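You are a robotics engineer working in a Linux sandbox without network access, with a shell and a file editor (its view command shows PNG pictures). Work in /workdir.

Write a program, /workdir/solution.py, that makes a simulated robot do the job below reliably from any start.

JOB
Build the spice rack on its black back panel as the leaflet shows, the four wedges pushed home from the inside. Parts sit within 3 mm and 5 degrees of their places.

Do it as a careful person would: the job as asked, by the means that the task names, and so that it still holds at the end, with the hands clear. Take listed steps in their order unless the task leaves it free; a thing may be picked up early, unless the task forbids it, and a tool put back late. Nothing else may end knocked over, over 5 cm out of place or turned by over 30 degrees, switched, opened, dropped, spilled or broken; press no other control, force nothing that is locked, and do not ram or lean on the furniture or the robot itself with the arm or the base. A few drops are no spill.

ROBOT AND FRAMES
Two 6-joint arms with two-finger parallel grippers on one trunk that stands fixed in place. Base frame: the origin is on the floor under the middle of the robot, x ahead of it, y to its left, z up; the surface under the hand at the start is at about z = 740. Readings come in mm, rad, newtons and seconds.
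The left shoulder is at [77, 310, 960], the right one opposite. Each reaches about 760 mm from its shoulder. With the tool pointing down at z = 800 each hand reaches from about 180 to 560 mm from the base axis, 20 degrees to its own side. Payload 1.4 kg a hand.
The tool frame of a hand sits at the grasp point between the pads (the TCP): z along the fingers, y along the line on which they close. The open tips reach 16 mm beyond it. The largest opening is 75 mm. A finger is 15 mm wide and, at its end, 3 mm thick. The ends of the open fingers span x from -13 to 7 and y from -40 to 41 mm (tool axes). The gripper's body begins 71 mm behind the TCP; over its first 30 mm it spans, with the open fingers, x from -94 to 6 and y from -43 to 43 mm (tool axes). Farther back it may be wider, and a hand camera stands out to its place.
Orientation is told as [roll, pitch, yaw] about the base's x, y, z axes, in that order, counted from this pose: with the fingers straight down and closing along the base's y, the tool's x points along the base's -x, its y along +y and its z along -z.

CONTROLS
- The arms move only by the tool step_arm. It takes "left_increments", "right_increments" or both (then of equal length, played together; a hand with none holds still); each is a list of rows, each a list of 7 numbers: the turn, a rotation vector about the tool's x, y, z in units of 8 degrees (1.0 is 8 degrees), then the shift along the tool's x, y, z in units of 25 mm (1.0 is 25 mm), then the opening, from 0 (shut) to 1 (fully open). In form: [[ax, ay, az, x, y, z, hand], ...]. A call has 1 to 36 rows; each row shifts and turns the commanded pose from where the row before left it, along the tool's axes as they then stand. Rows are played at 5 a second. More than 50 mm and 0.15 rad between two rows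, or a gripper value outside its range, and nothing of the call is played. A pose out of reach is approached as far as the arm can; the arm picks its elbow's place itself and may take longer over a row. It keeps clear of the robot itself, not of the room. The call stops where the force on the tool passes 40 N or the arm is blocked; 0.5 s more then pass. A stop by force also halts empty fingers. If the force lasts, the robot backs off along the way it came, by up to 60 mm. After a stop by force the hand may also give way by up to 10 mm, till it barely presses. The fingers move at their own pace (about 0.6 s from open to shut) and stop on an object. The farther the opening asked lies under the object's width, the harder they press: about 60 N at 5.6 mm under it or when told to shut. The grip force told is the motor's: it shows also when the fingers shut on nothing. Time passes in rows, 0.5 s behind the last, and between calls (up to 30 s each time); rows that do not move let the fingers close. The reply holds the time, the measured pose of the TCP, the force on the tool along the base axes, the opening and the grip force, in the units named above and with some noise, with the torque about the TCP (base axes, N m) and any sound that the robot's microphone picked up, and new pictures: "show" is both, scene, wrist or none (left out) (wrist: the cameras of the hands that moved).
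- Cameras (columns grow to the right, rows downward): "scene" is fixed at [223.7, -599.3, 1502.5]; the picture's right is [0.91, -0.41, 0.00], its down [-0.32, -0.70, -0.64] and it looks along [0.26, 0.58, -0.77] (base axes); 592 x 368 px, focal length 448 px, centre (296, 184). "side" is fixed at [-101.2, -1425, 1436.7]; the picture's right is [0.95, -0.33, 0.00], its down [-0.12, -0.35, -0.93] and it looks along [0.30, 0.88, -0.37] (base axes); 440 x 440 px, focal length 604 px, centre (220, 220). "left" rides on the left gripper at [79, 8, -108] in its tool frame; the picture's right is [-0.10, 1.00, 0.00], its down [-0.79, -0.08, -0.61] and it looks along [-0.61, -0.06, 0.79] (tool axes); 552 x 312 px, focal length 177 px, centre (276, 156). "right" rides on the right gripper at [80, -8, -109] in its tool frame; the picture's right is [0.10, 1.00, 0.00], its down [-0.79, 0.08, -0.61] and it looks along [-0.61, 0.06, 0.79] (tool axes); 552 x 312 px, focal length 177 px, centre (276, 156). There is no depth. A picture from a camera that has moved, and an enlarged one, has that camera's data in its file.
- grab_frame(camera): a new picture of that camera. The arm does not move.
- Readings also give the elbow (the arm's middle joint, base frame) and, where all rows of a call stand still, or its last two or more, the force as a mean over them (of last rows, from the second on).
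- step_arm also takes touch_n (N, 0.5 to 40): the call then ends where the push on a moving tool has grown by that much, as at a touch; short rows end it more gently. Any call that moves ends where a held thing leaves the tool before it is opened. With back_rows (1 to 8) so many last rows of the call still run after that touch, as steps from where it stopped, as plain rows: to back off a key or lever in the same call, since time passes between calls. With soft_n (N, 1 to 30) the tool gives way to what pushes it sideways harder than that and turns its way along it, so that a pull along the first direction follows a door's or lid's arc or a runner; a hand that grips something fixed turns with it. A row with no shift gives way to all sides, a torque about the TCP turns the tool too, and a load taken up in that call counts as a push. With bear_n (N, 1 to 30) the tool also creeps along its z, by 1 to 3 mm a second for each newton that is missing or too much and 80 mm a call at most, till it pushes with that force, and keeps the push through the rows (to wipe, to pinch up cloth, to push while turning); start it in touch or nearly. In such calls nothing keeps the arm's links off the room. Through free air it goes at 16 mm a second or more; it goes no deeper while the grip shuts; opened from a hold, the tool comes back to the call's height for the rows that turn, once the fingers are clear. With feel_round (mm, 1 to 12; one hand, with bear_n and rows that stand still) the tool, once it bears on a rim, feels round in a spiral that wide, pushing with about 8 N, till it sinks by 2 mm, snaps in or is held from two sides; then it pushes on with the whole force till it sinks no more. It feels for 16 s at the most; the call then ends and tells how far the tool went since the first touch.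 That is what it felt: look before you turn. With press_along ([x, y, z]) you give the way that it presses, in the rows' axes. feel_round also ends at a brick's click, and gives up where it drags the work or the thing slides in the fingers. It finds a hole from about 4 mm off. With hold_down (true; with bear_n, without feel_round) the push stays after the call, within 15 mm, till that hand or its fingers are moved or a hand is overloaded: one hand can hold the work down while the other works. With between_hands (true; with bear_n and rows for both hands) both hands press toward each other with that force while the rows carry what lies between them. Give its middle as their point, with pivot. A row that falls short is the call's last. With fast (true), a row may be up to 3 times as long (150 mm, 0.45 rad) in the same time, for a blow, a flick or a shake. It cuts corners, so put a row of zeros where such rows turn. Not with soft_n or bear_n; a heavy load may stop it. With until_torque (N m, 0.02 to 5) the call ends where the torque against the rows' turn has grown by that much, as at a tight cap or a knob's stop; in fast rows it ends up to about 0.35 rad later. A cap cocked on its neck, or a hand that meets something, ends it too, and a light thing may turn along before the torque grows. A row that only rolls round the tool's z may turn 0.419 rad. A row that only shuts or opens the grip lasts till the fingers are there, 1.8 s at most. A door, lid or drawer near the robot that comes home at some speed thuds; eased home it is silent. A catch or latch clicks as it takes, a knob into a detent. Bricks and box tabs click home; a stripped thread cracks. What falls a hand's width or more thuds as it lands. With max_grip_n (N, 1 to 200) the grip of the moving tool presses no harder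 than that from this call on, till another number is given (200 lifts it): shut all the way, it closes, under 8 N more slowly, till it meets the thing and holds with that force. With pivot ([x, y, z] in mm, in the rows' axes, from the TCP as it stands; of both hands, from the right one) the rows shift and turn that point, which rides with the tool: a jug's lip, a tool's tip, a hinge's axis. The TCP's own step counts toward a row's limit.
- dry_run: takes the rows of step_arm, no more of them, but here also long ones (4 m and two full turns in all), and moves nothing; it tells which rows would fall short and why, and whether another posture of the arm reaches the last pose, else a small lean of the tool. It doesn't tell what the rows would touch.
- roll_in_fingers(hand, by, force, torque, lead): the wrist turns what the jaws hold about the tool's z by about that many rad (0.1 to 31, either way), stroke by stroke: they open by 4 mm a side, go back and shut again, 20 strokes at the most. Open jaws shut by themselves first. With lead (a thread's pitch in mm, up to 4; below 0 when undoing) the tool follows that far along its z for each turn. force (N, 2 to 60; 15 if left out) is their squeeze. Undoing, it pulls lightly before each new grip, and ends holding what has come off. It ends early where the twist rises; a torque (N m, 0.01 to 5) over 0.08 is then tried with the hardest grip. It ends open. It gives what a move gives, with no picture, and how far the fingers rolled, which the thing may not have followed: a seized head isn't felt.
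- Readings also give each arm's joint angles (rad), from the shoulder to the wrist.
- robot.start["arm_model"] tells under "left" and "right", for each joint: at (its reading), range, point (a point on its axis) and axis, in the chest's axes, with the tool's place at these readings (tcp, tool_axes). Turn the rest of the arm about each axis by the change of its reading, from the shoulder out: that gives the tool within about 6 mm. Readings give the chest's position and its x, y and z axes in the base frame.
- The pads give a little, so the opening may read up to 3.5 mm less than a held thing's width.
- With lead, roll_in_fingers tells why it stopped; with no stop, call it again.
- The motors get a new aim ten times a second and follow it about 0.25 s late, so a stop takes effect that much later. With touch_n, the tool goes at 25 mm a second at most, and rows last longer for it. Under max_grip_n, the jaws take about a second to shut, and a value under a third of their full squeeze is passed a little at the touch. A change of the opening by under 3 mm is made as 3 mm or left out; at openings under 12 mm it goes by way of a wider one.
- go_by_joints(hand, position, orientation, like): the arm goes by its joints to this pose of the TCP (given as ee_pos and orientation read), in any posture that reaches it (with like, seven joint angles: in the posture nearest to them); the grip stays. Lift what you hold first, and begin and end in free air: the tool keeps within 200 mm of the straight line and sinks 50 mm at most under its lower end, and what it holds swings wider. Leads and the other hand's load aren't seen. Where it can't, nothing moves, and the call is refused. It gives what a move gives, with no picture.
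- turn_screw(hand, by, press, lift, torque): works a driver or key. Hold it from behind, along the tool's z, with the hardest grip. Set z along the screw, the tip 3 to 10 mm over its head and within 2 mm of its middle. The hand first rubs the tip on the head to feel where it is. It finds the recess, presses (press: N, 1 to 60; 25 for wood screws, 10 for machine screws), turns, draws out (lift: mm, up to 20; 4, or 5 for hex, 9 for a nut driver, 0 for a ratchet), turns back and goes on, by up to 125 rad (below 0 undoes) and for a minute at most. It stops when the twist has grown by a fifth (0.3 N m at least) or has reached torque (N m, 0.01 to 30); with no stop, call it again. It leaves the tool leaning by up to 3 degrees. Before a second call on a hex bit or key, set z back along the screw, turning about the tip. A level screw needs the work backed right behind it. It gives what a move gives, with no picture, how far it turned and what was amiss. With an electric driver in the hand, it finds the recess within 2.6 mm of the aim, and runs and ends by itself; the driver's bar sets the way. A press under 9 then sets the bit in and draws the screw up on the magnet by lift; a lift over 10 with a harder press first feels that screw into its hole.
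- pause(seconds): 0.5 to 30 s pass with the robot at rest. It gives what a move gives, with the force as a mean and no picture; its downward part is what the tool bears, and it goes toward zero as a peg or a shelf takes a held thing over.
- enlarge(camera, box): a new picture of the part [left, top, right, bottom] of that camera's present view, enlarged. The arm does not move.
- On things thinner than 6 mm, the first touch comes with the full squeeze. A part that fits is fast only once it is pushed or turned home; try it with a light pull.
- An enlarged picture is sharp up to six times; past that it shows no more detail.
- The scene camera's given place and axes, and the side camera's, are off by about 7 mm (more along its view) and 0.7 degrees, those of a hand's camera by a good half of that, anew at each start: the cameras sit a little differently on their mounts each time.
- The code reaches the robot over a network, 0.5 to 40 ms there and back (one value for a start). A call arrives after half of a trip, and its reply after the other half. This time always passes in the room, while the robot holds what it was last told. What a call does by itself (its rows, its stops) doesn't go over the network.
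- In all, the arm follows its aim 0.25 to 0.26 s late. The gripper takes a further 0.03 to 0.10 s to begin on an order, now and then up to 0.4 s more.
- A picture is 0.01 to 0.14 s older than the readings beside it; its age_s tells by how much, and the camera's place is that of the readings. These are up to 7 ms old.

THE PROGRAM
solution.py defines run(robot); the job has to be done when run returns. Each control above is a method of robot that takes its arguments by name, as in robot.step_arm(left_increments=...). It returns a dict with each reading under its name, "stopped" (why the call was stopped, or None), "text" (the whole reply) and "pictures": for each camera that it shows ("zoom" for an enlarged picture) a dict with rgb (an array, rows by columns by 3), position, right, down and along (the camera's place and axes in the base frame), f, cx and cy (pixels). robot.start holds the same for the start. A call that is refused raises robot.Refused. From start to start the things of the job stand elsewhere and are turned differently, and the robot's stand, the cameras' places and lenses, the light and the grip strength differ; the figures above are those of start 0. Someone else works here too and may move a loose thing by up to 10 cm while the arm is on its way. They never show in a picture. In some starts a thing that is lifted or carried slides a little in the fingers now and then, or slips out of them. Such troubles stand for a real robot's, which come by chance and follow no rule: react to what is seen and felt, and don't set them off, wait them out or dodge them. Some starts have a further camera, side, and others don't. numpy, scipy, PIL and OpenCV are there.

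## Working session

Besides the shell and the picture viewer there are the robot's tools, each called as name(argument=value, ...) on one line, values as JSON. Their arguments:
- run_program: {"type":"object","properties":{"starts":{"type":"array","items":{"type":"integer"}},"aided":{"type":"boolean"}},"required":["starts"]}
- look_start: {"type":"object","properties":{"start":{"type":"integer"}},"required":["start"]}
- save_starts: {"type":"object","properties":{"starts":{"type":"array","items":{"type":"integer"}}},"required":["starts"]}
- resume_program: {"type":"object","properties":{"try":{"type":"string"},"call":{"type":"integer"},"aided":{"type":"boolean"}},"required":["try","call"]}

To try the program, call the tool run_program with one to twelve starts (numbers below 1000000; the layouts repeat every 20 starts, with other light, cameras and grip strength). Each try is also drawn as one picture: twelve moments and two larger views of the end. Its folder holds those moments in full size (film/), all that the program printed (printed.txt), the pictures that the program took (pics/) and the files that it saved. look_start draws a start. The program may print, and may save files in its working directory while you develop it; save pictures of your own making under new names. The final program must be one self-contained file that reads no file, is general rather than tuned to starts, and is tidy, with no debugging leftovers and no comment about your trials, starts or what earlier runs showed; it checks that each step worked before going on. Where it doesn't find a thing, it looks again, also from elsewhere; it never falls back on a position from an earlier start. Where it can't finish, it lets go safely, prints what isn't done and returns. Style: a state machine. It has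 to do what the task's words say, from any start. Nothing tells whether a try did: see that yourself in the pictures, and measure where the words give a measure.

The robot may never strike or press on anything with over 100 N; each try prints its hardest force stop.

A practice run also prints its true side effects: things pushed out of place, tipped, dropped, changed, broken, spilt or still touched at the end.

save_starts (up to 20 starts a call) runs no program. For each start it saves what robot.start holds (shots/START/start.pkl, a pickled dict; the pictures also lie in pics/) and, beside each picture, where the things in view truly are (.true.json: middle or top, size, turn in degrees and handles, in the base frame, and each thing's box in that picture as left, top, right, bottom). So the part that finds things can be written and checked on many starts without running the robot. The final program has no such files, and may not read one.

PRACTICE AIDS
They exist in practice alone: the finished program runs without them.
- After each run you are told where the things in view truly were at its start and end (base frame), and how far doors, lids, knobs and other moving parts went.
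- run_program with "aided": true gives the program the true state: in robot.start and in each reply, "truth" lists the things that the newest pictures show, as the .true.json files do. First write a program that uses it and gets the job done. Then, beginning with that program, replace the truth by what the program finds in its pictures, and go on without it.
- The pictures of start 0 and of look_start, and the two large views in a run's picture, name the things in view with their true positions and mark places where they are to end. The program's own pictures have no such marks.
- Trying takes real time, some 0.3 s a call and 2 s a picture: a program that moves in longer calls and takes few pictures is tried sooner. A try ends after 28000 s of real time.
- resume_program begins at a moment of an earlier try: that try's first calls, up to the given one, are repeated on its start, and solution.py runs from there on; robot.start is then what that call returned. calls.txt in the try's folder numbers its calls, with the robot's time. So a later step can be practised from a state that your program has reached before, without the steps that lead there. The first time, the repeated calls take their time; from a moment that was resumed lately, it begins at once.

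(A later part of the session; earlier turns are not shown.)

```bash
cd /workdir && cat src/a_geom.py src/b_fit.py
```

```text
import itertools

import cv2
import numpy as np
from scipy.spatial import ConvexHull
from scipy.spatial.transform import Rotation

# ---------------------------------------------------------------- poses


def rot(axis, degrees):
    """Pose that turns about the x, y or z axis."""
    return pose(R=Rotation.from_euler(axis, degrees, degrees=True).as_matrix())


def shift(x=0.0, y=0.0, z=0.0):
    return pose([x, y, z])


def pose(p=(0.0, 0.0, 0.0), R=np.eye(3)):
    T = np.eye(4)
    T[:3, :3], T[:3, 3] = R, p
    return T


def squared(R):
    """The rotation nearest to a rounded one."""
    return Rotation.from_matrix(R).as_matrix()


def inv(T):
    return pose(-T[:3, :3].T @ T[:3, 3], T[:3, :3].T)


def apply(T, points):
    return np.asarray(points, float) @ T[:3, :3].T + T[:3, 3]


def turn_of(R):
    return cv2.Rodrigues(np.ascontiguousarray(R[:3, :3]))[0].ravel()


def from_turn(v):
    return cv2.Rodrigues(np.asarray(v, float))[0]


def from_vector(v):
    """Pose from a shift and a rotation vector."""
    return pose(v[:3], from_turn(v[3:]))


def to_vector(T):
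    return np.r_[T[:3, 3], Rotation.from_matrix(T[:3, :3]).as_rotvec()]


def yaw_of(T):
    return np.degrees(np.arctan2(T[1, 0], T[0, 0]))


def wrap(degrees):
    return (degrees + 180.0) % 360.0 - 180.0


def spread(mm, degrees):
    """Covariance of a pose from standard deviations along and about its own axes."""
    return np.diag(np.r_[np.broadcast_to(mm, 3), np.radians(np.broadcast_to(degrees, 3))] ** 2 + 1e-12)


def levelled(T, z):
    """The pose stood upright at a height."""
    return shift(T[0, 3], T[1, 3], z) @ rot("z", yaw_of(T))


class Setback(Exception):
    """A step did not work; the job has to look at how things stand now."""


DOWN = rot("y", 180)

# ---------------------------------------------------------------- the kit

BENCH_Z = 740.0
BENCH, PLY, NAVY, BIRCH, WHITE, OAK, WALNUT, UNKNOWN = range(8)


def box(u0, u1, v0, v1):
    return [(u0, v0), (u1, v0), (u1, v1), (u0, v1)]


def rounded(half_u, half_v, r):
    points = []
    for k, (su, sv) in enumerate([(1, 1), (-1, 1), (-1, -1), (1, -1)]):
        for a in np.radians(90 * k + np.linspace(0, 90, 4)):
            points.append((su * (half_u - r) + r * np.cos(a), sv * (half_v - r) + r * np.sin(a)))
    return points


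def notch(u, width, mouth, floor, bevel, way):
    """Outline of a slot with a bevelled mouth, for an outline that runs along u in the given way."""
    half, inward = way * width / 2, np.sign(floor - mouth) * bevel
    return [(u - half - way * bevel, mouth), (u - half, mouth + inward), (u - half, floor),
            (u + half, floor), (u + half, mouth + inward), (u + half + way * bevel, mouth)]


def tongue(u, width, root, tip, bevel, way):
    """Outline of a tab or tenon with a bevelled tip."""
    half, back = way * width / 2, np.sign(root - tip) * bevel
    return [(u - half, root), (u - half, tip + back), (u - half + way * bevel, tip),
            (u + half - way * bevel, tip), (u + half, tip + back), (u + half, root)]


class Board:
    """A flat cut-out. Its frame sits in the middle of its bounding box, x along its length;
    an upright board has its thickness along y, a lying one along z."""

    def __init__(self, outline, holes, thickness, upright, face, rim=PLY):
        loops = [np.array(outline, float)] + [np.array(h, float)[::-1] for h in holes]
        low, high = loops[0].min(0), loops[0].max(0)
        self.loops = [loop - (low + high) / 2 for loop in loops]
        self.half = np.r_[(high - low) / 2, thickness / 2]
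        self.plane = rot("x", 90) if upright else np.eye(4)
        self.size = np.abs(self.plane[:3, :3] @ self.half) * 2
        self.face, self.rim = face, rim
        self.start = np.vstack(self.loops)
        self.run = np.vstack([np.roll(loop, -1, 0) - loop for loop in self.loops])
        self.edges = self._edges()
        self.skin = self._skin(max(self.size) / 30 + 1.5)

    def _edges(self):
        """Rows of (start, end, outward direction) for every convex edge."""
        edges, w = [], self.half[2]
        for loop in self.loops:
            for before, a, b in zip(np.roll(loop, 1, 0), loop, np.roll(loop, -1, 0)):
                t0, t1 = (a - before) / np.hypot(*(a - before)), (b - a) / np.hypot(*(b - a))
                for side in (-1, 1):
                    edges.append([[*a, side * w], [*b, side * w], [t1[1], -t1[0], side]])
                if t0[0] * t1[1] - t0[1] * t1[0] > 0.3:
                    edges.append([[*a, -w], [*a, w], [t0[1] + t1[1], -t0[0] - t1[0], 0]])
        return np.array(edges) @ self.plane[:3, :3].T

    def _skin(self, pitch):
        """Points all over the surface."""
        on_rim = [a + run * s for a, run in zip(self.start, self.run)
                  for s in np.linspace(0, 1, int(2 * np.hypot(*run) / pitch) + 1, endpoint=False)]
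        grid = np.stack(np.meshgrid(*[np.arange(-h + pitch / 2, h, pitch) for h in self.half[:2]]), -1).reshape(-1, 2)
        flat = np.vstack([on_rim, grid[self.contains(grid)]])
        return apply(self.plane, np.vstack([np.c_[flat, np.full(len(flat), w)] for w in (-self.half[2], self.half[2])]))

    def corners(self):
        return np.array([[a, b, c] for a in (-1, 1) for b in (-1, 1) for c in (-1, 1)]) * self.size / 2

    def contains(self, uv):
        rise = uv[:, 1:2] - self.start[:, 1]
        along = rise / np.where(self.run[:, 1] == 0, 1e-12, self.run[:, 1])
        crossed = (along >= 0) & (along < 1) & (self.start[:, 0] + along * self.run[:, 0] > uv[:, 0:1])
        return crossed.sum(1) % 2 == 1

    def cast(self, T, origin, rays):
        """Where rays from one origin first meet the board at pose T: ray parameter and material."""
        back = inv(T @ self.plane)
        o, d = apply(back, origin), rays @ back[:3, :3].T + 1e-12
        t0, t1 = (-self.half - o) / d, (self.half - o) / d
        near = np.flatnonzero(np.maximum(np.minimum(t0, t1).max(1), 0) <= np.maximum(t0, t1).min(1))
        hit, material = np.full(len(rays), np.inf), np.full(len(rays), self.rim)
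        if len(near):
            d, cap = d[near], np.minimum(t0, t1)[near, 2]
            cap = np.where((cap > 0) & self.contains(o[:2] + cap[:, None] * d[:, :2]), cap, np.inf)
            gap = self.start - o[:2]
            det = d[:, :1] * self.run[:, 1] - d[:, 1:2] * self.run[:, 0] + 1e-12
            t = (gap[:, 0] * self.run[:, 1] - gap[:, 1] * self.run[:, 0]) / det
            s = (gap[:, 0] * d[:, 1:2] - gap[:, 1] * d[:, :1]) / det
            on_wall = (t > 0) & (s >= 0) & (s <= 1) & (np.abs(o[2] + t * d[:, 2:]) <= self.half[2])
            wall = np.where(on_wall, t, np.inf).min(1)
            hit[near] = np.minimum(cap, wall)
            material[near] = np.where(cap <= wall, self.face, self.rim)
        return hit, material


SIDE_X, SHELF_Y, RAIL_Y = 100.0, (-75.0, 15.0), (-32.0, 58.0)
TABS = ((-40.0, 40.0), (57.0, 24.0))

BACK = Board(rounded(130, 100, 8),
             [box(x - 6.3, x + 6.3, y - w / 2 - 0.3, y + w / 2 + 0.3) for x in (-SIDE_X, SIDE_X) for y, w in TABS],
             12, False, NAVY)
SIDE = Board([(-95, 11.5)] + tongue(*TABS[0], 11.5, 0, 1, 1) + tongue(*TABS[1], 11.5, 0, 1, 1)
             + [(95, 11.5), (95, 59.5), (91.5, 68), (83, 71.5)]
             + tongue(RAIL_Y[1], 22, 71.5, 98, 3, -1) + notch(SHELF_Y[1], 9.6, 71.5, 41.3, 1.5, -1)
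             + tongue(RAIL_Y[0], 22, 71.5, 98, 3, -1) + notch(SHELF_Y[0], 9.6, 71.5, 41.3, 1.5, -1) + [(-95, 71.5)],
             [box(y - 4.8, y + 4.8, 80.2, 88.8) for y in RAIL_Y], 12, True, BIRCH)
SHELF = Board([(-122, 0)] + notch(-SIDE_X, 12.6, 0, 30.2, 1.5, 1) + notch(SIDE_X, 12.6, 0, 30.2, 1.5, 1)
              + [(122, 0), (122, 56), (118, 60)] + notch(0, 9.6, 60, 29.8, 1.5, -1) + [(-118, 60), (-122, 56)],
              [], 9, True, WHITE)
DIVIDER = Board([(-61, 0)] + notch(-45, 9.6, 0, 30.2, 1.5, 1) + notch(45, 9.6, 0, 30.2, 1.5, 1)
                + [(61, 0), (61, 56), (57, 60), (-57, 60), (-61, 56)], [], 9, True, NAVY)
RAIL = Board(rounded(127, 17, 6), [box(x - 6.3, x + 6.3, -11.3, 11.3) for x in (-SIDE_X, SIDE_X)], 9, False, OAK)
WEDGE = Board([(-23, 0), (22, 0), (23, 1), (23, 5.5), (6.5, 8), (-7, 8), (-7, 19), (-10, 22), (-20, 22), (-23, 19)],
              [], 9, True, WALNUT)
CLEAT = Board(box(-36, 36, 0, 22), [], 8, True, OAK, OAK)
PLATE = Board(box(-74, 74, -22, 22), [], 6, False, OAK, OAK)
LEAFLET = Board(box(-210, 210, 0, 297), [], 4, True, WHITE, WHITE)
FIXTURES = (CLEAT, PLATE, LEAFLET)
NAMES = {BACK: "back panel", SIDE: "side panel", SHELF: "shelf", DIVIDER: "divider", RAIL: "rail", WEDGE: "wedge"}


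# ---------------------------------------------------------------- fitting boards to pictures

# Log brightness and log red-to-blue ratio of each material, and how much light and shade vary them.
LOOK = np.array([[4.6, -0.5], [5.0, 0.25], [3.7, -0.45], [5.0, 0.3], [5.1, 0.0], [4.5, 0.85], [3.9, 0.8], [4.5, 0.0]])
LOOK_SPREAD = np.array([[0.3, 0.12], [0.45, 0.15], [0.45, 0.2], [0.35, 0.12], [0.35, 0.1], [0.3, 0.25],
                        [0.35, 0.3], [1.0, 0.5]])


class Node:
    """A frame that hangs on another one, or on the robot's base."""

    def __init__(self, local, parent=None, board=None):
        self.local, self.parent, self.board = local, parent, board

    @property
    def world(self):
        return self.local if self.parent is None else self.parent.world @ self.local

    def chain(self):
        return [self] + ([] if self.parent is None else self.parent.chain())

    def attach(self, parent):
        self.local = self.world if parent is None else inv(parent.world) @ self.world
        self.parent = parent

    def move(self, step):
        self.local = self.local @ from_vector(step)


class Numbers:
    """Six unknown numbers that are not a pose."""

    def __init__(self, value=(0.0,) * 6):
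        self.value = np.array(value, float)

    def move(self, step):
        self.value = self.value + step


class Belief:
    """Joint covariance of everything that is uncertain. What is not listed here counts as exact."""

    def __init__(self):
        self.nodes, self.cov = [], np.zeros((0, 0))

    def _rows(self, nodes):
        return np.array([6 * self.nodes.index(n) + k for n in nodes for k in range(6)], int)

    def of(self, *nodes):
        return self.cov[np.ix_(self._rows(nodes), self._rows(nodes))]

    def forget(self, node):
        if node in self.nodes:
            rows = self._rows([node])
            self.cov = np.delete(np.delete(self.cov, rows, 0), rows, 1)
            self.nodes.remove(node)

    def put(self, node, cov, sources=()):
        """Makes the node's error a fresh noise plus the errors of the sources times their gains."""
        gain = np.zeros((6, len(self.cov)))
        for source, matrix in sources:
            gain[:, self._rows([source])] += matrix
        cross = gain @ self.cov
        self.cov = np.block([[self.cov, cross.T], [cross, cross @ gain.T + cov]])
        self.nodes.append(node)
        if self.nodes.count(node) > 1:
            self.forget(node)

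    def widen(self, node, cov):
        self.put(node, cov, [(node, np.eye(6))] if node in self.nodes else [])

    def absorb(self, fit):
        """Takes over a fit's result, and lets everything that is correlated with its nodes follow."""
        before = self.of(*fit.nodes)
        gain = np.linalg.solve(before, self.cov[self._rows(fit.nodes)]).T
        for node, step in zip(self.nodes, (gain @ fit.drift()).reshape(-1, 6)):
            if node not in fit.nodes:
                node.move(step)
        self.cov = self.cov - gain @ (before - fit.cov) @ gain.T
        self.cov = (self.cov + self.cov.T) / 2


class View:
    """A picture and the node of the camera that took it (x right, y down, z along the view)."""

    def __init__(self, picture, camera):
        self.camera = camera
        self.f, self.centre = picture["f"], np.array([picture["cx"], picture["cy"]]) - 0.5
        self.rgb = np.asarray(picture["rgb"])
        self.size = np.array(self.rgb.shape[1::-1])
        self.smooth = cv2.GaussianBlur(self.rgb.astype(np.float32), (0, 0), 0.7)
        self.hidden = np.zeros(self.rgb.shape[:2], np.uint8)

    def hide(self, solids, border):
        """Marks what lies behind convex solids, given by their corners, as not to be looked at."""
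        for corners in solids:
            hull = cv2.convexHull(np.clip(self.project(corners), -20000, 20000).astype(np.int32))
            cv2.fillConvexPoly(self.hidden, hull, 1)
            cv2.polylines(self.hidden, [hull], True, 1, int(2 * border) + 1)

    def box_round(self, points, most=4.0):
        """A box of the picture that holds the points, for enlarging by at most that factor."""
        pixels = np.clip(self.project(points), 0, self.size)
        half = np.clip(((np.ptp(pixels, axis=0) + 10) / self.size).max(), 1 / most, 1) * self.size / 2
        centre = np.clip((pixels.min(0) + pixels.max(0)) / 2, half, self.size - half)
        return np.r_[centre - half, centre + half].round().astype(int).tolist()

    def project(self, points):
        p = apply(inv(self.camera.world), points)
        return self.centre + self.f * p[..., :2] / np.maximum(p[..., 2:], 1e-3)

    def rays(self, pixels):
        flat = (pixels - self.centre) / self.f
        return np.c_[flat, np.ones(len(flat))] @ self.camera.world[:3, :3].T

    def shows(self, pixels, margin=3):
        inside = ((pixels > margin) & (pixels < self.size - 1 - margin)).all(-1)
        at = np.clip(np.rint(pixels), 0, self.size - 1).astype(int)
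        return inside & (self.hidden[at[..., 1], at[..., 0]] == 0)

    def sample(self, pixels):
        pixels = pixels.astype(np.float32)
        return cv2.remap(self.smooth, pixels[..., 0], pixels[..., 1], cv2.INTER_LINEAR,
                         borderMode=cv2.BORDER_REPLICATE)


def colour(rgb):
    """Log brightness and log red-to-blue ratio."""
    return np.stack([np.log(rgb.mean(-1) + 15), np.log((rgb[..., 0] + 15) / (rgb[..., 2] + 15))], -1)


def cast(things, origin, rays):
    """First thing or bench that each ray meets: ray parameter and material."""
    down = rays[:, 2] < -1e-6
    hit = np.where(down, (BENCH_Z - origin[2]) / np.where(down, rays[:, 2], -1), np.inf)
    material = np.where(down, BENCH, UNKNOWN)
    for thing in things:
        t, m = thing.board.cast(thing.world, origin, rays)
        material, hit = np.where(t < hit, m, material), np.minimum(t, hit)
    return hit, material


def edge_points(view, thing, things, spacing):
    """Points on the thing's visible edges: place, pixel, normal in the picture, materials at both sides, edge."""
    camera = view.camera.world
    to_camera = inv(camera) @ thing.world
    edges = thing.board.edges
    a, b = apply(to_camera, edges[:, 0]), apply(to_camera, edges[:, 1])
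    index = np.flatnonzero(np.maximum(a[:, 2], b[:, 2]) > 25)
    a, b = a[index], b[index]
    for p, q in ((a, b), (b, a)):
        cut = p[:, 2] < 20
        p[cut] += (q[cut] - p[cut]) * ((20 - p[cut, 2]) / (q[cut, 2] - p[cut, 2]))[:, None]
    run = view.f * (b[:, :2] / b[:, 2:] - a[:, :2] / a[:, 2:])
    length = np.hypot(*run.T) + 1e-9
    count = np.where(length > 3.5, np.clip(np.rint(length / spacing), 1, 400), 0).astype(int)
    which = np.repeat(np.arange(len(a)), count)
    s = ((np.arange(len(which)) - np.repeat(np.cumsum(count) - count, count) + 0.5) / count[which])[:, None]
    wa, wb = (1 - s) / a[which, 2:], s / b[which, 2:]
    points = apply(camera, (a[which] * wa + b[which] * wb) / (wa + wb))
    pixels = view.project(points)
    keep = view.shows(pixels)
    which, points, pixels = which[keep], points[keep], pixels[keep]
    sight = points + 0.05 * edges[index[which], 2] @ thing.world[:3, :3].T - camera[:3, 3]
    keep = (1 - cast(things, camera[:3, 3], sight)[0]) * np.linalg.norm(sight, axis=1) < 0.8
    which, points, pixels = which[keep], points[keep], pixels[keep]
    normals = run[which] @ np.array([[0, 1], [-1, 0]]) / length[which, None]
    beside = view.rays(np.vstack([pixels - 1.5 * normals, pixels + 1.5 * normals]))
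    materials = cast(things, camera[:3, 3], beside)[1].reshape(2, -1).T
    return points, pixels, normals, materials, index[which]


def edge_candidates(view, pixels, normals, materials, reach, most=5):
    """The best colour steps along each normal: their offsets in pixels and their weights."""
    span = int(np.ceil(reach.max())) + 4
    offsets = np.arange(-span, span + 1.0)
    line = pixels[:, None] + offsets[:, None] * normals[:, None]
    across = normals[:, None, ::-1] * [1, -1]
    rgb = sum(view.sample(line + k * across) for k in (-1.5, 0, 1.5)) / 3
    slope = np.zeros(rgb.shape[:2])
    slope[:, 1:-1] = np.linalg.norm(rgb[:, 2:] - rgb[:, :-2], axis=2)
    left, mid, right = slope[:, 2:-4], slope[:, 3:-3], slope[:, 4:-2]
    tone = colour(rgb)
    step = (tone[:, 5:-1] + tone[:, 6:] - tone[:, :-6] - tone[:, 1:-5]) / 2
    expected = LOOK[materials[:, 1]] - LOOK[materials[:, 0]]
    variance = (LOOK_SPREAD[materials] ** 2).sum(1) + (0.3 * expected) ** 2
    agreement = np.exp(-0.5 * ((step - 0.85 * expected[:, None]) ** 2 / variance[:, None]).sum(2))
    contrast = mid / (rgb[:, 3:-3].mean(2) + 40)
    weight = contrast ** 2 / (contrast ** 2 + 0.16 ** 2) * (0.03 + agreement)
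    weight *= (mid > left) & (mid >= right) & (np.abs(offsets[3:-3]) <= reach[:, None] + 1)
    weight *= view.shows(line[:, 3:-3], 2)
    place = offsets[3:-3] + 0.5 * (left - right) / np.minimum(left - 2 * mid + right, -1e-6)
    best = np.argsort(-weight, axis=1)[:, :most]
    weight = np.take_along_axis(weight, best, 1)
    return np.where(weight > 0, np.take_along_axis(place, best, 1), 0.0), weight


class Fit:
    """Moves cameras and things within their covariances until the boards' edges lie on the pictures' edges."""

    OUTLIER = 0.04
    NOISE = 0.55

    def __init__(self, belief, targets, things, views):
        self.targets, self.things = list(targets), list(dict.fromkeys(list(targets) + list(things)))
        chains = [n for end in self.targets + [v.camera for v in views] for n in end.chain()]
        self.nodes = [n for n in dict.fromkeys(chains) if n in belief.nodes]
        self.prior = [n.local.copy() for n in self.nodes]
        self.cov = belief.of(*self.nodes)
        self.information = np.linalg.inv(self.cov)
        self.found, self.count, self.score = {}, {}, 0.0

    def drift(self):
        return np.concatenate([to_vector(inv(T) @ n.local) for T, n in zip(self.prior, self.nodes)])

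    def outline(self, view, thing, spacing):
        return edge_points(view, thing, self.things, spacing)

    def _jacobian(self, view, thing, points, normals):
        camera = view.camera.world
        p = apply(inv(camera), points)
        pull = np.c_[normals, -(normals * p[:, :2]).sum(1) / p[:, 2]] * (view.f / p[:, 2:]) @ camera[:3, :3].T
        J = np.zeros((len(points), 6 * len(self.nodes)))
        for k, node in enumerate(self.nodes):
            sign = (node in thing.chain()) - (node in view.camera.chain())
            if sign:
                T = node.world
                J[:, 6 * k:6 * k + 3] = sign * pull @ T[:3, :3]
                J[:, 6 * k + 3:6 * k + 6] = sign * np.cross(points - T[:3, 3], pull) @ T[:3, :3]
        return J

    def _measure(self, views, spacing, reach):
        rows = []
        for view in views:
            for number, thing in enumerate(self.targets):
                points, pixels, normals, materials, edge = self.outline(view, thing, spacing)
                if len(points):
                    J = self._jacobian(view, thing, points, normals)
                    doubt = np.sqrt(((J @ self.cov) * J).sum(1))
                    offsets, weights = edge_candidates(view, pixels, normals, materials, np.clip(3 * doubt, 3, reach))
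                    share = 1 / np.sqrt(1 + np.bincount(edge)[edge] * spacing / 60)
                    plain = (np.abs(np.diff(LOOK[materials], axis=1)) > 0.45).any((1, 2))
                    rows.append((J, offsets, weights, share, np.full(len(J), number), plain))
        return [np.concatenate(column) for column in zip(*rows)]

    def _match(self, moved, offsets, weights, blur):
        """For each hypothesis and point: the likelihood of the edge there and the offset that it suggests."""
        near = weights * np.exp(-0.5 * ((offsets - moved[..., None]) / blur) ** 2)
        total = near.sum(-1)
        return total, (near * offsets).sum(-1) / (total + 1e-12)

    def step(self, views, spacing=6.0, reach=30.0, tries=1):
        """One round of measuring and moving; several tries start from draws of the present uncertainty."""
        rows = self._measure(views, spacing, reach)
        self.found, self.count = dict.fromkeys(self.targets, 0.0), dict.fromkeys(self.targets, 0)
        if not rows:
            return self
        J, offsets, weights, share, owner, plain = rows
        drift = self.drift()
        moves = np.random.default_rng(0).standard_normal((tries, len(drift))) @ np.linalg.cholesky(self.cov).T
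        moves[0] = 0
        widest = np.clip(np.median(np.sqrt(((J @ self.cov) * J).sum(1))) / (1.5 if tries > 1 else 1), 1.0, reach / 4)
        for stage, blur in enumerate(np.r_[np.geomspace(widest, self.NOISE, 9), [self.NOISE] * 3]):
            total, aim = self._match(moves @ J.T, offsets, weights, blur)
            scores = np.log1p(total / self.OUTLIER) @ share
            scores -= 0.5 * (((moves + drift) @ self.information) * (moves + drift)).sum(1)
            kept = np.argsort(-scores)[:max(min(tries, 4), int(tries * 0.6 ** stage))]
            weight = total[kept] / (total[kept] + self.OUTLIER * 3) * share / blur ** 2
            hessian = (J.T * weight[:, None]) @ J + self.information
            gradient = (weight * aim[kept]) @ J - self.information @ drift
            moves = np.linalg.solve(hessian, gradient[..., None])[..., 0]
        for node, step in zip(self.nodes, moves[0].reshape(-1, 6)):
            node.move(step)
        self.cov, self.score = np.linalg.inv(hessian[0]), scores.max()
        on_edge = self._match(J @ moves[0], offsets, weights, 0.9)[0] > 0.12
        for number, thing in enumerate(self.targets):
            mine = (owner == number) & plain
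            self.count[thing] = int(mine.sum())
            self.found[thing] = float(on_edge[mine].mean()) if mine.any() else 0.0
        return self

    def loosen(self, factor):
        """Widens the uncertainty again, but not beyond what it was before the fit."""
        self.cov = np.linalg.inv(self.information + (np.linalg.inv(self.cov) - self.information) / factor ** 2)
        return self

    def undo(self):
        for node, T in zip(self.nodes, self.prior):
            node.local = T.copy()
```

```bash
cd /workdir && cat src/c_arm.py src/d_plan.py
```

```text
# ---------------------------------------------------------------- arms and hands

class Linkage:
    """Kinematics of one arm, for single postures and for stacks of them."""

    STRAIGHT_ELBOW = 0.24
    MASSES = (1.4, 1.0, 0.45, 0.4, 0.9)

    def __init__(self, model, chest):
        self.used = [k for k, (low, high) in enumerate(model["range"]) if high > low]
        self.at, self.range = np.array(model["at"])[self.used], np.array(model["range"])[self.used]
        self.range[2, 0] = self.STRAIGHT_ELBOW + 0.15
        self.points = apply(chest, np.array(model["point"])[self.used])
        self.axes = np.array(model["axis"])[self.used] @ chest[:3, :3].T
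        self.axes /= np.linalg.norm(self.axes, axis=1)[:, None]
        self.tool = chest @ pose(model["tcp"], squared(np.array(model["tool_axes"]).T))
        self.twists = np.zeros((6, 4, 4))
        self.twists[:, :3, :3] = np.cross(np.eye(3), self.axes[:, None])
        self.twists[:, :3, 3] = np.cross(self.points, self.axes)

    def _walk(self, q):
        T, points, axes = np.broadcast_to(np.eye(4), q.shape[:-1] + (4, 4)), [], []
        for k, S in enumerate(self.twists):
            points.append(T[..., :3, :3] @ self.points[k] + T[..., :3, 3])
            axes.append(T[..., :3, :3] @ self.axes[k])
            angle = (q[..., k] - self.at[k])[..., None, None]
            T = T @ (np.eye(4) + np.sin(angle) * S + (1 - np.cos(angle)) * (S @ S))
        return T @ self.tool, np.stack(points, -2), np.stack(axes, -2)

    def forward(self, q):
        return self._walk(q)[0]

    def jacobian(self, q):
        """The tool's pose, and how it shifts and turns in its own axes with each joint."""
        T, points, axes = self._walk(q)
        R = T[..., :3, :3]
        return T, np.concatenate([np.cross(axes, T[..., None, :3, 3] - points) @ R, axes @ R], -1).swapaxes(-1, -2)

    def load(self, q):
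        """Torque of the arm's own weight on each joint, in N m."""
        T, p, axes = self._walk(q)
        centres = [(p[..., 1, :] + p[..., 2, :]) / 2, (p[..., 2, :] + p[..., 3, :]) / 2, p[..., 3, :], p[..., 4, :],
                   (p[..., 5, :] + T[..., :3, :] @ [-40, 0, -40, 1]) / 2]
        return sum((np.cross(centre[..., None, :] - p, [0, 0, -9.81e-3 * mass]) * axes).sum(-1) * (np.arange(6) <= k + 1)
                   for k, (centre, mass) in enumerate(zip(centres, self.MASSES)))

    def solve(self, targets):
        """Elbow-up joint angles for a stack of tool poses, and which of the poses they reach."""
        away = targets[:, :2, :] @ [-40, 0, -150, 1] - self.points[0, :2]
        heading = np.arctan2(away[:, 1], away[:, 0])
        yaw = np.arctan2(-targets[:, 0, 1], targets[:, 1, 1])
        q = np.c_[heading, np.tile([0.6, 1.4, 0.9, np.pi / 2], (len(targets), 1)), heading - yaw]
        scale = np.array([1, 1, 1, 200, 200, 200])
        for _ in range(18):
            T, J = self.jacobian(q)
            back = T[:, :3, :3].swapaxes(1, 2)
            miss = np.c_[(back @ (targets - T)[:, :3, 3:])[..., 0],
                         Rotation.from_matrix(back @ targets[:, :3, :3]).as_rotvec()] * scale
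            if np.abs(miss).max() < 0.01:
                break
            J = J * scale[:, None]
            step = np.linalg.solve(J.swapaxes(1, 2) @ J + 30 * np.eye(6), J.swapaxes(1, 2) @ miss[..., None])[..., 0]
            q = q + step / np.maximum(1, np.abs(step).max(1, keepdims=True) / 0.5)
            q[:, 2] = np.maximum(q[:, 2], self.STRAIGHT_ELBOW + 0.05)
        q[:, 5] = np.radians(wrap(np.degrees(q[:, 5])))
        return q, np.abs(miss).max(1) < 0.5

    def margin(self, q):
        return np.minimum(q - self.range[:, 0], self.range[:, 1] - q).min(-1)


class Solid:
    """A convex piece of the gripper, and the distance that it should keep from things."""

    def __init__(self, corners, margin):
        self.corners, self.margin = np.array(corners, float), margin
        self.planes = np.unique(ConvexHull(self.corners).equations.round(4), axis=0)

    def distance(self, points):
        return (points @ self.planes[:, :3].T + self.planes[:, 3]).max(1)


def block(xs, ys, zs):
    return [(x, y, z) for x in xs for y in ys for z in zs]


TIP = 16.0
FINGER = [Solid(block((6.5, -5), (0, 2.5), [TIP]) + block((6.5, -30), (0, 6.5), [-11]), 1.5),
          Solid(block((6.5, -30), (0, 6.5), [-11]) + block((6.5, -66), (0, 20), [-45]), 2.5),
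          Solid(block((6.5, -66), (0, 20), [-45]) + block((6.5, -94), (0, 24), (-55, -71)), 5)]
PALM = Solid(block((6.5, -94), (-43, 43), (-68, -130)), 6)
CAMERA = Solid(block((74, 101), (-22, 22), (-107, -135)) + block([6.5], (-22, 22), (-100, -130)), 10)
WRIST = Solid(block((20, -104), (-62, 62), (-130, -230)), 6)


class FingerFit(Fit):
    """Finds how a hand's camera sits on its mount from the outline of the hand's own fingers."""

    # Start and end of each edge of one finger, and the way from it to the background.
    EDGES = [((5.4, 3.2, 13.6), (8.6, 6.2, -16.4), (0, 1, 0)), ((8.6, 6.2, -16.4), (9.0, 18.3, -46.4), (0, 1, 0)),
             ((-6.9, -0.45, 12.6), (-42.3, 1.6, -26.4), (0, -1, 0)), ((5.4, 0.5, 14.6), (5.4, 1.3, 14.6), (1, 0, 1))]

    def __init__(self, hand, view):
        self.fingers = Node(np.eye(4), hand.frame)
        hand.belief.put(self.fingers, spread(0.4, 0.25))
        super().__init__(hand.belief, [self.fingers], [], [view])
        edges = np.array(self.EDGES) + np.array([[0, hand.width / 2, 0], [0, hand.width / 2, 0], [0, 0, 0]])
        self.lines = np.vstack([edges, edges * [1, -1, 1]])

    def outline(self, view, thing, spacing):
        counts = [16, 16, 16, 3] * 2
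        edge = np.repeat(np.arange(8), counts)
        s = np.concatenate([np.linspace(0.1, 0.9, n) for n in counts])[:, None]
        a, b, out = self.lines[edge].swapaxes(0, 1)
        points = apply(thing.world, a + s * (b - a))
        pixels = view.project(points)
        run = view.project(apply(thing.world, b)) - view.project(apply(thing.world, a))
        normals = run[:, ::-1] * [1, -1] / np.hypot(*run.T)[:, None]
        outside = view.project(points + out @ thing.world[:3, :3].T) - pixels
        normals *= np.sign((normals * outside).sum(1))[:, None]
        keep = view.shows(pixels)
        return points[keep], pixels[keep], normals[keep], np.tile([NAVY, UNKNOWN], (keep.sum(), 1)), edge[keep]


def camera_pose(picture):
    return pose(picture["position"], squared(np.c_[picture["right"], picture["down"], picture["along"]]))


def between(start, end, fractions):
    """Poses on the straight way from one pose to another."""
    step = to_vector(inv(start) @ end)
    return [start @ from_vector(step * f) for f in fractions]


def gap(a, b):
    """Distance in millimetres and angle in degrees between two poses."""
    step = to_vector(inv(a) @ b)
    return np.linalg.norm(step[:3]), np.degrees(np.linalg.norm(step[3:]))


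class Hand:
    """One arm with its gripper and camera. Poses given to it are true poses: it allows for the difference
    between the motors' readings and the real tool, which it learns from every picture."""

    FULL_OPENING = 75.0
    JITTER = spread(0.9, 0.2)
    STIFFNESS = np.array([300.0, 300.0, 300.0, 12.0, 12.0, 10.0])

    def __init__(self, robot, name, belief):
        start = robot.start
        self.robot, self.name, self.belief = robot, name, belief
        self.side = 1 if name == "left" else -1
        chest = pose(start["chest position"], squared(np.array(start["chest axes"]).T))
        self.linkage = Linkage(start["arm_model"][name], chest)
        self.offsets, self.sag = Numbers(), Numbers(np.radians([0, 0.04, 0.2, 0.2, 0.7, 0]))
        self.frame, self.residual = Node(np.eye(4)), np.eye(4)
        self.held = self.grasp = None
        self._read(start)
        self.aim, self.opening = self.read, min(self.width, self.FULL_OPENING)
        self.told_mount = inv(self.read) @ camera_pose(start["pictures"][name])
        self.camera = Node(self.told_mount, self.frame)
        belief.put(self.offsets, np.diag(np.radians([1.2, 1.4, 1.4, 1.4, 1.4, 1.4]) ** 2))
        belief.put(self.sag, np.diag(np.radians([0.001, 0.04, 0.08, 0.2, 0.4, 0.3]) ** 2))
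        belief.put(self.camera, spread([3, 3, 5], 0.25))

    def _read(self, reply):
        turn = Rotation.from_euler("xyz", reply[self.name + "_orientation"]).as_matrix()
        self.read = pose(reply[self.name + "_ee_pos"], turn) @ DOWN
        self.q = np.array(reply[self.name + "_joint angles"])[self.linkage.used]
        self.width, self.force = reply[self.name + "_width"], np.array(reply[self.name + "_ft_force"])
        self.update_pose()

    def update_pose(self):
        self.frame.local = self.read @ self.error_at(self.q) @ self.residual

    def _bend(self, q):
        return self.offsets.value + self.sag.value * self.linkage.load(q)

    def error_at(self, q):
        return inv(self.linkage.forward(q)) @ self.pose_at(q)

    @property
    def pose(self):
        return self.frame.local

    def pose_at(self, q):
        return self.linkage.forward(q + self._bend(q))

    def postures(self, targets):
        """Joint readings for a stack of tool poses, and their distance from the limits (below 0: out of reach)."""
        q, reached = self.linkage.solve(np.asarray(targets))
        q = q - self._bend(q)
        return q, np.where(reached, self.linkage.margin(q), -1.0)

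    def _reading_for(self, target, push=None):
        """What to ask of the motors so that the tool is at the target while it pushes with (force, point)."""
        q = self.postures([target])[0][0]
        reading = target @ inv(self.error_at(q) @ self.residual)
        if push is None:
            return reading
        force, point = push[0] @ target[:3, :3], apply(inv(target), push[1])
        torques = np.r_[force, np.cross(point, force)] @ self.linkage.jacobian(q)[1] / 1000
        give = torques * (1 / self.STIFFNESS + self.sag.value.clip(0))
        return reading @ inv(self.linkage.forward(q)) @ self.linkage.forward(q + give)

    def _play(self, readings):
        """Sends the tool through poses as the motors read them."""
        for first in range(0, len(readings), 36):
            rows = []
            for reading in readings[first:first + 36]:
                step = to_vector(inv(self.aim) @ reading)
                rows.append([*np.degrees(step[3:]) / 8, *step[:3] / 25, self.opening / self.FULL_OPENING])
                self.aim = reading
            reply = self.robot.step_arm(**{self.name + "_increments": np.round(rows, 5).tolist()}, show="none")
            self._read(reply)
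            if reply["stopped"] or "out of reach" in reply["text"]:
                self.aim = self.read
                raise Setback(f"the {self.name} arm stopped: {reply['stopped'] or 'out of reach'}")

    def glide(self, *targets, speed=60.0, pushes=None):
        """Moves along straight lines through the targets, at about this many millimetres a second."""
        readings = [self.aim]
        for target, push in zip(targets, pushes or itertools.repeat(None)):
            end = self._reading_for(target, push)
            distance, angle = gap(readings[-1], end)
            count = int(np.ceil(max(distance, 4 * angle, 0.1) / (speed / 5)))
            readings += between(readings[-1], end, np.arange(1, count + 1) / count)
        self._play(readings[1:])

    def follow(self, route):
        """Moves through a dense route of postures."""
        self.aim = self.read
        self._play(list(self.linkage.forward(route)))

    def settle(self, target, mm=1.0, degrees=0.5, tries=3):
        """Corrects the tool's place until it rests at the target."""
        for _ in range(tries):
            distance, angle = gap(self.pose, target)
            if distance < mm and angle < degrees:
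                break
            self.aim = between(self.aim, self.read, [0.8])[0]
            self.glide(target, speed=100)

    def grip(self, opening):
        self.opening = opening
        self._play([self.aim] * 2)

    def is_holding(self):
        return -4 < self.width - self.grasp.width < 2

    def keep_correction(self):
        self.residual = inv(self.read @ self.error_at(self.q)) @ self.pose

    def outlines(self):
        """The corners of the gripper's pieces, in the tool's frame."""
        fingers = [(s.corners + [0, self.width / 2, 0]) * [1, way, 1] for s in FINGER for way in (-1, 1)]
        return fingers + [PALM.corners]

    def shoot(self, boxes=()):
        """A new picture from the hand's camera, and enlarged parts of it."""
        picture = self.robot.grab_frame(camera=self.name)["pictures"][self.name]
        self.read, self.residual = camera_pose(picture) @ inv(self.told_mount), np.eye(4)
        return Shot(self, [picture] + [self.enlarged(box) for box in boxes])

    def enlarged(self, box):
        return self.robot.enlarge(camera=self.name, box=box)["pictures"]["zoom"]


class Shot:
    """Pictures from a hand's camera, with the posture that they were taken in."""

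    def __init__(self, hand, pictures):
        self.hand, self.pictures = hand, pictures
        self.q, self.read, self.outlines = hand.q, hand.read, hand.outlines()

    def tool(self):
        return self.read @ self.hand.error_at(self.q)

    def view(self, picture, camera):
        view = View(picture, camera)
        tool = camera.world @ inv(self.hand.camera.local)
        view.hide([apply(tool, corners) for corners in self.outlines], view.f / 110)
        return view

    def views(self):
        """Views from the hand's own camera node, with the hand's frame put where it was, so that a fit corrects it."""
        hand = self.hand
        hand.frame.local = self.tool()
        gain = hand.linkage.jacobian(self.q)[1]
        hand.belief.put(hand.frame, hand.JITTER, [(hand.offsets, gain), (hand.sag, gain * hand.linkage.load(self.q))])
        return [self.view(picture, hand.camera) for picture in self.pictures]

    def fixed_views(self):
        """Views from a camera node of their own, placed as well as is known now."""
        camera = Node(self.tool() @ self.hand.camera.local)
        return [self.view(picture, camera) for picture in self.pictures]


# ---------------------------------------------------------------- grasps and free space

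class Grasp:
    """A way to hold a part: the tool's pose in the part's frame, the width between the pads, and its drawback.
    With a slew the hand comes at an angle, and the closing fingers turn the part into line."""

    def __init__(self, tip, turn, tilt, slew, width, air, cost):
        corner = 5.7 * abs(np.sin(np.radians(tilt)))
        self.tool, self.approach = [shift(*tip) @ shift(z=corner) @ rot("z", heading) @ rot("y", -tilt) @ DOWN
                                    @ shift(-1, 0, -TIP) for heading in (turn, turn + slew)]
        self.width, self.opening = width, width + 2 * air + 30 * abs(np.tan(np.radians(slew)))
        self.slew, self.cost = slew, cost + ((tilt - 5) / 22) ** 2


def grasps(spots, width, air, turns=(0, 180), tilts=(-20, -10, 0, 8, 16, 24, 32, 38, 44), slews=(0,)):
    """Grasps with the fingertips at each of the spots, given as (x, y, z, drawback)."""
    return [Grasp(spot[:3], turn, tilt, slew, width, air, spot[3])
            for spot, turn, tilt, slew in itertools.product(spots, turns, tilts, slews)]


def grasps_from_either_end(spots, width, air):
    """Grasps at spots given as (distance from the middle toward the hand's camera, z, drawback)."""
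    return [grasp for turn, way in ((0, -1), (180, 1))
            for grasp in grasps([(way * x, 0, z, cost) for x, z, cost in spots], width, air, [turn])]


# Long parts are best held so that the hand's camera sees their near end.
GRASPS = {
    BACK: grasps([(x, TABS[0][0], -2.5, 0) for x in (-118.15, 118.15)], 23.7, 4.5, (90, -90), (-10, 0, 10, 20, 30)),
    SIDE: grasps_from_either_end([(-25, -12, 1.5), (0, -12, 0.4), (20, -12, 0), (45, -12, 1.2)], 12, 9),
    SHELF: grasps_from_either_end([(-22, 0, 3), (48, -4, 0), (65, -4, 1.2)], 9, 9),
    DIVIDER: grasps_from_either_end([(x, z, (x / 20) ** 2 + z / 15) for x in (-12, 0, 12) for z in (0, 10)], 9, 9),
    RAIL: grasps_from_either_end([(-30, -3.5, 3), (0, -3.5, 1.2), (30, -3.5, 0), (55, -3.5, 1.5)], 34, 9),
    WEDGE: (grasps([(-18, 0, -7.5, 0), (-4, 0, -9, 1.5)], 9, 8) + grasps([(0, 0, -9, 4)], 46, 7, (90, -90))
            + grasps([(-15, 0, -7.5, 0.5)], 9, 8, tilts=(24, 32, 38, 44), slews=(-48, -32, -16, 16, 32, 48))),
}
HOVER, LIFT = shift(z=-55), shift(z=35)


class Obstacles:
    """Things that the gripper, and what it carries, must keep off."""

    ENOUGH = 15.0

    def __init__(self, things, points=np.zeros((0, 3))):
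        self.points = np.vstack([points] + [apply(t.world, t.board.skin) for t in things])

    def plus(self, board, T):
        return Obstacles([Node(T, None, board)], self.points)

    def around(self, T, radius=330):
        return Obstacles([], self.points[np.linalg.norm(self.points - T[:3, 3], axis=1) < radius])

    def clearance(self, tool, width, load=None):
        """How much more room there is than the least that is needed, in millimetres."""
        local = apply(inv(tool), self.points)
        near = local[(np.abs(local - [0, 0, -105]) < [125, 85, 145]).all(1)]
        folded = np.c_[near[:, 0], np.abs(near[:, 1]) - width / 2, near[:, 2]]
        tests = [(s, folded, [0, width / 2, 0]) for s in FINGER] + [(s, near, 0) for s in (PALM, CAMERA, WRIST)]
        room = self.ENOUGH
        for solid, points, offset in tests + ([(load, local, 0)] if load else []):
            corners = solid.corners + offset
            lowest = apply(tool, corners if solid is load else np.vstack([corners, corners * [1, -1, 1]]))[:, 2].min()
            above_bench = lowest - BENCH_Z - solid.margin if solid is not FINGER[0] else 5 * (lowest - BENCH_Z - 0.3)
            room = min(room, above_bench, solid.distance(points).min(initial=np.inf) - solid.margin)
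        return room

    def room_for(self, board, T):
        """Distance from the board's bounding box to the nearest thing that reaches above its foot."""
        local = apply(inv(T), self.points)
        local = local[local[:, 2] > 1.5 - board.size[2] / 2]
        return (np.abs(local) - board.size / 2)[:, :2].max(1).min(initial=np.inf)


def posture_cost(margin):
    return np.where(margin > 0.06, (0.22 / (np.maximum(margin, 0) + 0.05)) ** 2, np.inf)


def reach(hands, board, poses, costs):
    """For each of the board's poses, the least total of the given costs and the posture's, over hands and grasps."""
    best = np.full(len(poses), np.inf)
    for hand, row in zip(hands, costs):
        useful = [k for k in np.argsort(row)[:24] if np.isfinite(row[k])]
        if useful and len(poses):
            tools = np.array(poses)[:, None] @ np.array([GRASPS[board][k].tool for k in useful])
            margin = hand.postures(tools.reshape(-1, 4, 4))[1].reshape(len(poses), -1)
            best = np.minimum(best, (posture_cost(margin) + row[useful]).min(1))
    return best


def access(hands, board, T, obstacles, costs=0.0, entry=None):
    """Adds to the costs, for each hand and grasp, that of taking the board from pose T or, given the entry pose,
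    of bringing it there; with the coming and going of the open fingers. Infinite where that cannot be done."""
    choices, obstacles = GRASPS[board], obstacles.around(T)
    with_board = obstacles.plus(board, T)
    held = np.array([g.approach if entry is None else g.tool for g in choices])
    tools = np.stack([T @ held, T @ held @ HOVER, (LIFT @ T if entry is None else entry) @ held, T @ held @ shift(z=-25)], 1)
    costs = costs + np.array([posture_cost(hand.postures(tools[:, :3].reshape(-1, 4, 4))[1].reshape(-1, 3).min(1))
                              for hand in hands])
    for k in np.flatnonzero(np.isfinite(costs).any(0)):
        grasp = choices[k]
        room = min([obstacles.clearance(tool, grasp.width) for tool in tools[k, [0, 2]]]
                   + [with_board.clearance(tool, grasp.opening) for tool in tools[k, [0, 1, 3]]])
        costs[:, k] += grasp.cost / 2 + 2 / (1 + room) + (entry is None) * (grasp.slew / 25) ** 2 if room >= 0 else np.inf
    return costs


def stopover(hands, board, spots, taking, placing, now, later):
    """The best of the spots, given as (pose, drawback), for putting a board down between two grasps.
    Returns the cost of both moves, the costs of the first for each hand and grasp, and the pose."""
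    poses, drawbacks = [T for T, _ in spots], np.array([drawback for _, drawback in spots])
    bounds = reach(hands, board, poses, taking) + reach(hands, board, poses, placing) + drawbacks
    best = (np.inf, None, None)
    for tried, k in enumerate(np.argsort(bounds)[:60]):
        if bounds[k] + 0.1 * tried + 0.5 >= best[0]:
            break
        second = access(hands, board, poses[k], later, placing).min() + drawbacks[k]
        if second + taking.min() < best[0]:
            first = access(hands, board, poses[k], now, taking, LIFT @ poses[k])
            if first.min() + second < best[0]:
                best = (first.min() + second, first, poses[k])
    return best


def raised(q, share):
    """A posture on the way from q to the arm being drawn in and up."""
    return q + share * (np.array([q[0], 0.15, 1.6, 1.3, np.pi / 2, q[5]]) - q)


def find_route(hand, goal, obstacles, load):
    """Postures, one for each row of a move, that lead to the goal posture with room to spare."""
    width = max(hand.width, hand.opening)
    ends = [hand.pose_at(q) for q in (hand.q, goal)]
    end_room = [obstacles.clearance(T, width, load) for T in ends]
    best = None
    for shares in sorted(itertools.product((0, 0.2, 0.4, 0.7, 1.0), repeat=2), key=sum):
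        stops = [hand.q, raised(hand.q, shares[0]), raised(goal, shares[1]), goal]
        fine = np.vstack([a + np.linspace(0, 1, 61)[1:, None] * (b - a) for a, b in zip(stops, stops[1:])])
        tools = hand.pose_at(np.vstack([hand.q, fine]))
        turns = Rotation.from_matrix(tools[:-1, :3, :3].swapaxes(1, 2) @ tools[1:, :3, :3]).magnitude()
        effort = np.cumsum(np.maximum(np.linalg.norm(np.diff(tools[:, :3, 3], axis=0), axis=1) / 36, turns / 0.11) + 1e-9)
        rows = int(np.ceil(effort[-1])) + 1
        ease = np.arange(1, 3 * rows + 1) / (3 * rows)
        route = np.stack([np.interp(ease * effort[-1], effort, joint) for joint in fine.T], 1)
        lack = 0.0
        for T in hand.pose_at(route):
            need = min([12.0] + [room + 0.3 * gap(T, end)[0] - 1.5 for room, end in zip(end_room, ends)])
            lack = max(lack, need - obstacles.clearance(T, width, load))
            if best is not None and lack >= best[0]:
                break
        if best is None or lack < best[0]:
            best = (lack, route[2::3])
        if lack <= 0:
            break
    return best[1]


class BenchMap:
    """A grid over the bench that tells where it is known to be bare."""

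    PITCH = 4.0
    CORNER = np.array([120.0, -600.0])
    SHAPE = (180, 300)

    def __init__(self):
        self.cells = np.indices(self.SHAPE).transpose(1, 2, 0) * self.PITCH + self.CORNER
        self.bare = np.zeros(self.SHAPE, bool)

    def under(self, board, T, margin=0.0):
        """The cells under the board's bounding box."""
        outline = apply(T, board.corners() + margin * np.sign(board.corners()))[:, :2]
        mask = np.zeros(self.SHAPE, np.uint8)
        hull = cv2.convexHull(np.rint((outline - self.CORNER)[:, ::-1] / self.PITCH * 8).astype(np.int32))
        return cv2.fillConvexPoly(mask, hull, 1, shift=3) > 0

    def spots(self, board, taken, patch=20):
        """For each patch of the bench and each heading, the roomiest pose for the board, and its drawback."""
        free = self.bare & ~np.any([self.under(t.board, t.world) for t in taken], axis=0)
        room = cv2.distanceTransform(free.astype(np.uint8), cv2.DIST_L2, 3) * self.PITCH
        half = int(board.size[0] / 2 / self.PITCH) + 3
        offsets = np.indices((2 * half + 1,) * 2).transpose(1, 2, 0) * self.PITCH - half * self.PITCH
        found = []
        for yaw in range(0, 360, 30 if board is WEDGE else 15):
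            footprint = (np.abs(offsets @ rot("z", yaw)[:2, :2]) <= board.size[:2] / 2 + 1).all(-1)
            least = cv2.erode(room, footprint.astype(np.uint8), borderValue=0)
            for i, j in itertools.product(*[range(0, n, patch) for n in self.SHAPE]):
                part = least[i:i + patch, j:j + patch].clip(0, 45)
                if part.max() >= 14:
                    centre = self.cells[i:, j:][np.unravel_index(part.argmax(), part.shape)]
                    found.append((shift(*centre, BENCH_Z + board.size[2] / 2) @ rot("z", yaw), (22 / part.max()) ** 2))
        return found
```

```bash
cd /workdir && cat src/f_work.py
```

```text
# ---------------------------------------------------------------- looking, taking and putting down

def on_bench(mm, degrees):
    return spread([mm, mm, 0.15], [0.1, 0.1, degrees])


def play_in_fingers(part, mm, degrees):
    """Covariance, in the part's frame, of a slide and a twist between the pads."""
    R, p = inv(part.local)[:3, :3], inv(part.local)[:3, 3]
    gain = np.block([[R, np.cross(np.eye(3), p) @ R], [np.zeros((3, 3)), R]])
    return gain @ spread([mm, 0.4, mm], [0.7, degrees, 0.7]) @ gain.T


class Workplace:
    """The two hands and what they know of the bench."""

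    SEEN = 0.4

    def __init__(self, robot):
        self.robot, self.belief, self.bench = robot, Belief(), BenchMap()
        self.hands = [Hand(robot, name, self.belief) for name in ("left", "right")]
        self.things, self.clutter = [], np.zeros((0, 3))

    def add(self, board, T, cov=None, parent=None):
        thing = Node(T, parent, board)
        self.things.append(thing)
        if cov is not None:
            self.belief.put(thing, cov)
        return thing

    def add_holder(self, part):
        """Adds the plate and the cleats that keep a board upright."""
        self.add(PLATE, levelled(part.world, BENCH_Z + 3))
        for way in (-1, 1):
            self.add(CLEAT, levelled(part.world, BENCH_Z + 17) @ shift(y=way * (part.board.size[1] / 2 + 5)))

    def standing(self, *but):
        """All things that no hand holds."""
        return [t for t in self.things if t not in but and t not in [hand.held for hand in self.hands]]

    def obstacles(self, *but):
        return Obstacles(self.standing(*but), self.clutter)

    def parts_near(self, T, distance, *but):
        return [t for t in self.standing(*but) if t.board not in FIXTURES
                and np.linalg.norm(apply(t.world, t.board.skin) - T[:3, 3], axis=1).min() < distance]

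    # -- looking

    def find_mount(self, hand):
        box = hand.shoot().views()[0].box_round(apply(hand.pose, block((8, -10), (-48, 48), (16, -12))), 3)
        view = View(hand.enlarged(box), hand.camera)
        fit = FingerFit(hand, view).step([view], 8, 30, 200).loosen(8).step([view], 8, 8)
        if fit.found[fit.fingers] > 0.5:
            self.belief.absorb(fit)
        else:
            fit.undo()
        self.belief.forget(fit.fingers)
        return fit.found[fit.fingers] > 0.5

    def look(self, hand, targets, close_ups=()):
        """Fits the targets to the hand's picture and to close-ups of some points. Returns those that it saw."""
        shot = hand.shoot()
        views = shot.views()
        targets = list(targets)
        while targets:
            fit = Fit(self.belief, targets, self.things, views)
            fit.step(views[:1], 8, 30, 120).loosen(8).step(views[:1], 6, 10)
            if len(views) == 1:
                views += [shot.view(hand.enlarged(views[0].box_round(points())), hand.camera) for points in close_ups]
            fit.loosen(4).step(views, 8, 10).loosen(2).step(views, 8, 5)
            missing = [t for t in targets if fit.count[t] >= 8 and fit.found[t] < self.SEEN]
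            if not missing:
                self.belief.absorb(fit)
                hand.keep_correction()
                return [t for t in targets if fit.count[t] >= 8]
            fit.undo()
            targets.remove(min(missing, key=fit.found.get))
        return []

    @staticmethod
    def near_tips(part, tool, size=30):
        """The points for a close-up of where the fingers meet a part."""
        return lambda: apply(part.world @ tool, block((-size, size), (-size, size), (-10, 20)))

    # -- moving

    def travel(self, hand, target):
        """Brings the tool to a pose, round the things on the bench."""
        load = hand.held and Solid(apply(hand.held.local, hand.held.board.corners()), 2)
        goal = hand.postures([target])[0][0]
        hand.follow(find_route(hand, goal, self.obstacles(), load))
        hand.settle(target, 2.0, 0.8)

    def park(self, hand):
        rest = shift(290, hand.side * 370, 990) @ rot("z", hand.side * 10) @ DOWN
        if gap(hand.pose, rest)[0] > 20:
            hand.follow(find_route(hand, hand.postures([rest])[0][0], self.obstacles(), None))

    def make_way_for(self, hand):
        self.park(self.hands[hand is self.hands[0]])

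    # -- taking and letting go

    def close_on(self, hand, part, grasp):
        """Closes the hand on a part, looking at it on the way."""
        self.make_way_for(hand)
        hand.opening = grasp.opening
        self.travel(hand, part.world @ grasp.approach @ HOVER)
        for height in (28, 0):
            self.belief.widen(part, on_bench(1.5, 1.5))
            if part not in self.look(hand, [part], [self.near_tips(part, grasp.approach)]):
                raise Setback(f"a {NAMES[part.board]} is not where it was")
            hand.glide(part.world @ grasp.approach @ shift(z=-height))
            hand.settle(part.world @ grasp.approach @ shift(z=-height))
        hand.grip(0)
        hand.grasp = grasp
        if not hand.is_holding():
            self.open_and_leave(hand)
            raise Setback(f"the fingers missed a {NAMES[part.board]}")

    def take(self, hand, part, grasp):
        """Grips a part and lifts it."""
        self.close_on(hand, part, grasp)
        hand.held = part
        part.attach(hand.frame)
        twist = to_vector(inv(grasp.approach) @ inv(part.local)) * [1, 0, 1, 0, 1, 0]
        part.local = inv(grasp.tool @ from_vector(twist))
        self.belief.put(part, play_in_fingers(part, 1.5 + abs(grasp.slew) / 10, 1.5))
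        self.carry(hand, LIFT @ part.world, speed=50)

    def carry(self, hand, *targets, **options):
        """Moves the held part along straight lines through poses."""
        hand.glide(*[T @ inv(hand.held.local) for T in targets], **options)

    def hold_at(self, hand, target, mm=0.8, degrees=0.4):
        self.carry(hand, target)
        hand.settle(target @ inv(hand.held.local), mm, degrees)

    def bring(self, hand, target, company, close_ups):
        """Carries the held part to a pose, and looks how it sits in the fingers and what lies below."""
        part = hand.held
        self.travel(hand, target @ inv(part.local))
        self.belief.widen(part, play_in_fingers(part, 2.5, 3))
        seen = self.look(hand, [part] + company, close_ups)
        if part not in seen or not hand.is_holding():
            raise Setback(f"a {NAMES[part.board]} has slipped")
        return seen

    def put_down(self, hand, T):
        part = hand.held
        company, close_up = self.parts_near(T, 120), self.near_tips(part, hand.grasp.tool)
        self.bring(hand, LIFT @ T, company, [close_up])
        self.hold_at(hand, shift(z=4) @ T, 1.2, 0.7)
        self.carry(hand, T, speed=20, pushes=[(np.array([0, 0, -1.5]), T[:3, 3])])
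        self.let_go(hand, levelled(part.world, T[2, 3]), None, on_bench(2, 3))
        if part not in self.look(hand, [part] + company, [close_up]):
            raise Setback(f"a {NAMES[part.board]} did not stay where it was put")

    def let_go(self, hand, local, parent, cov):
        part, hand.held = hand.held, None
        part.local, part.parent = local, parent
        self.belief.put(part, cov)
        self.open_and_leave(hand)

    def open_and_leave(self, hand):
        hand.aim = hand.read
        hand.grip(hand.grasp.opening)
        hand.glide(hand.pose @ HOVER)
```

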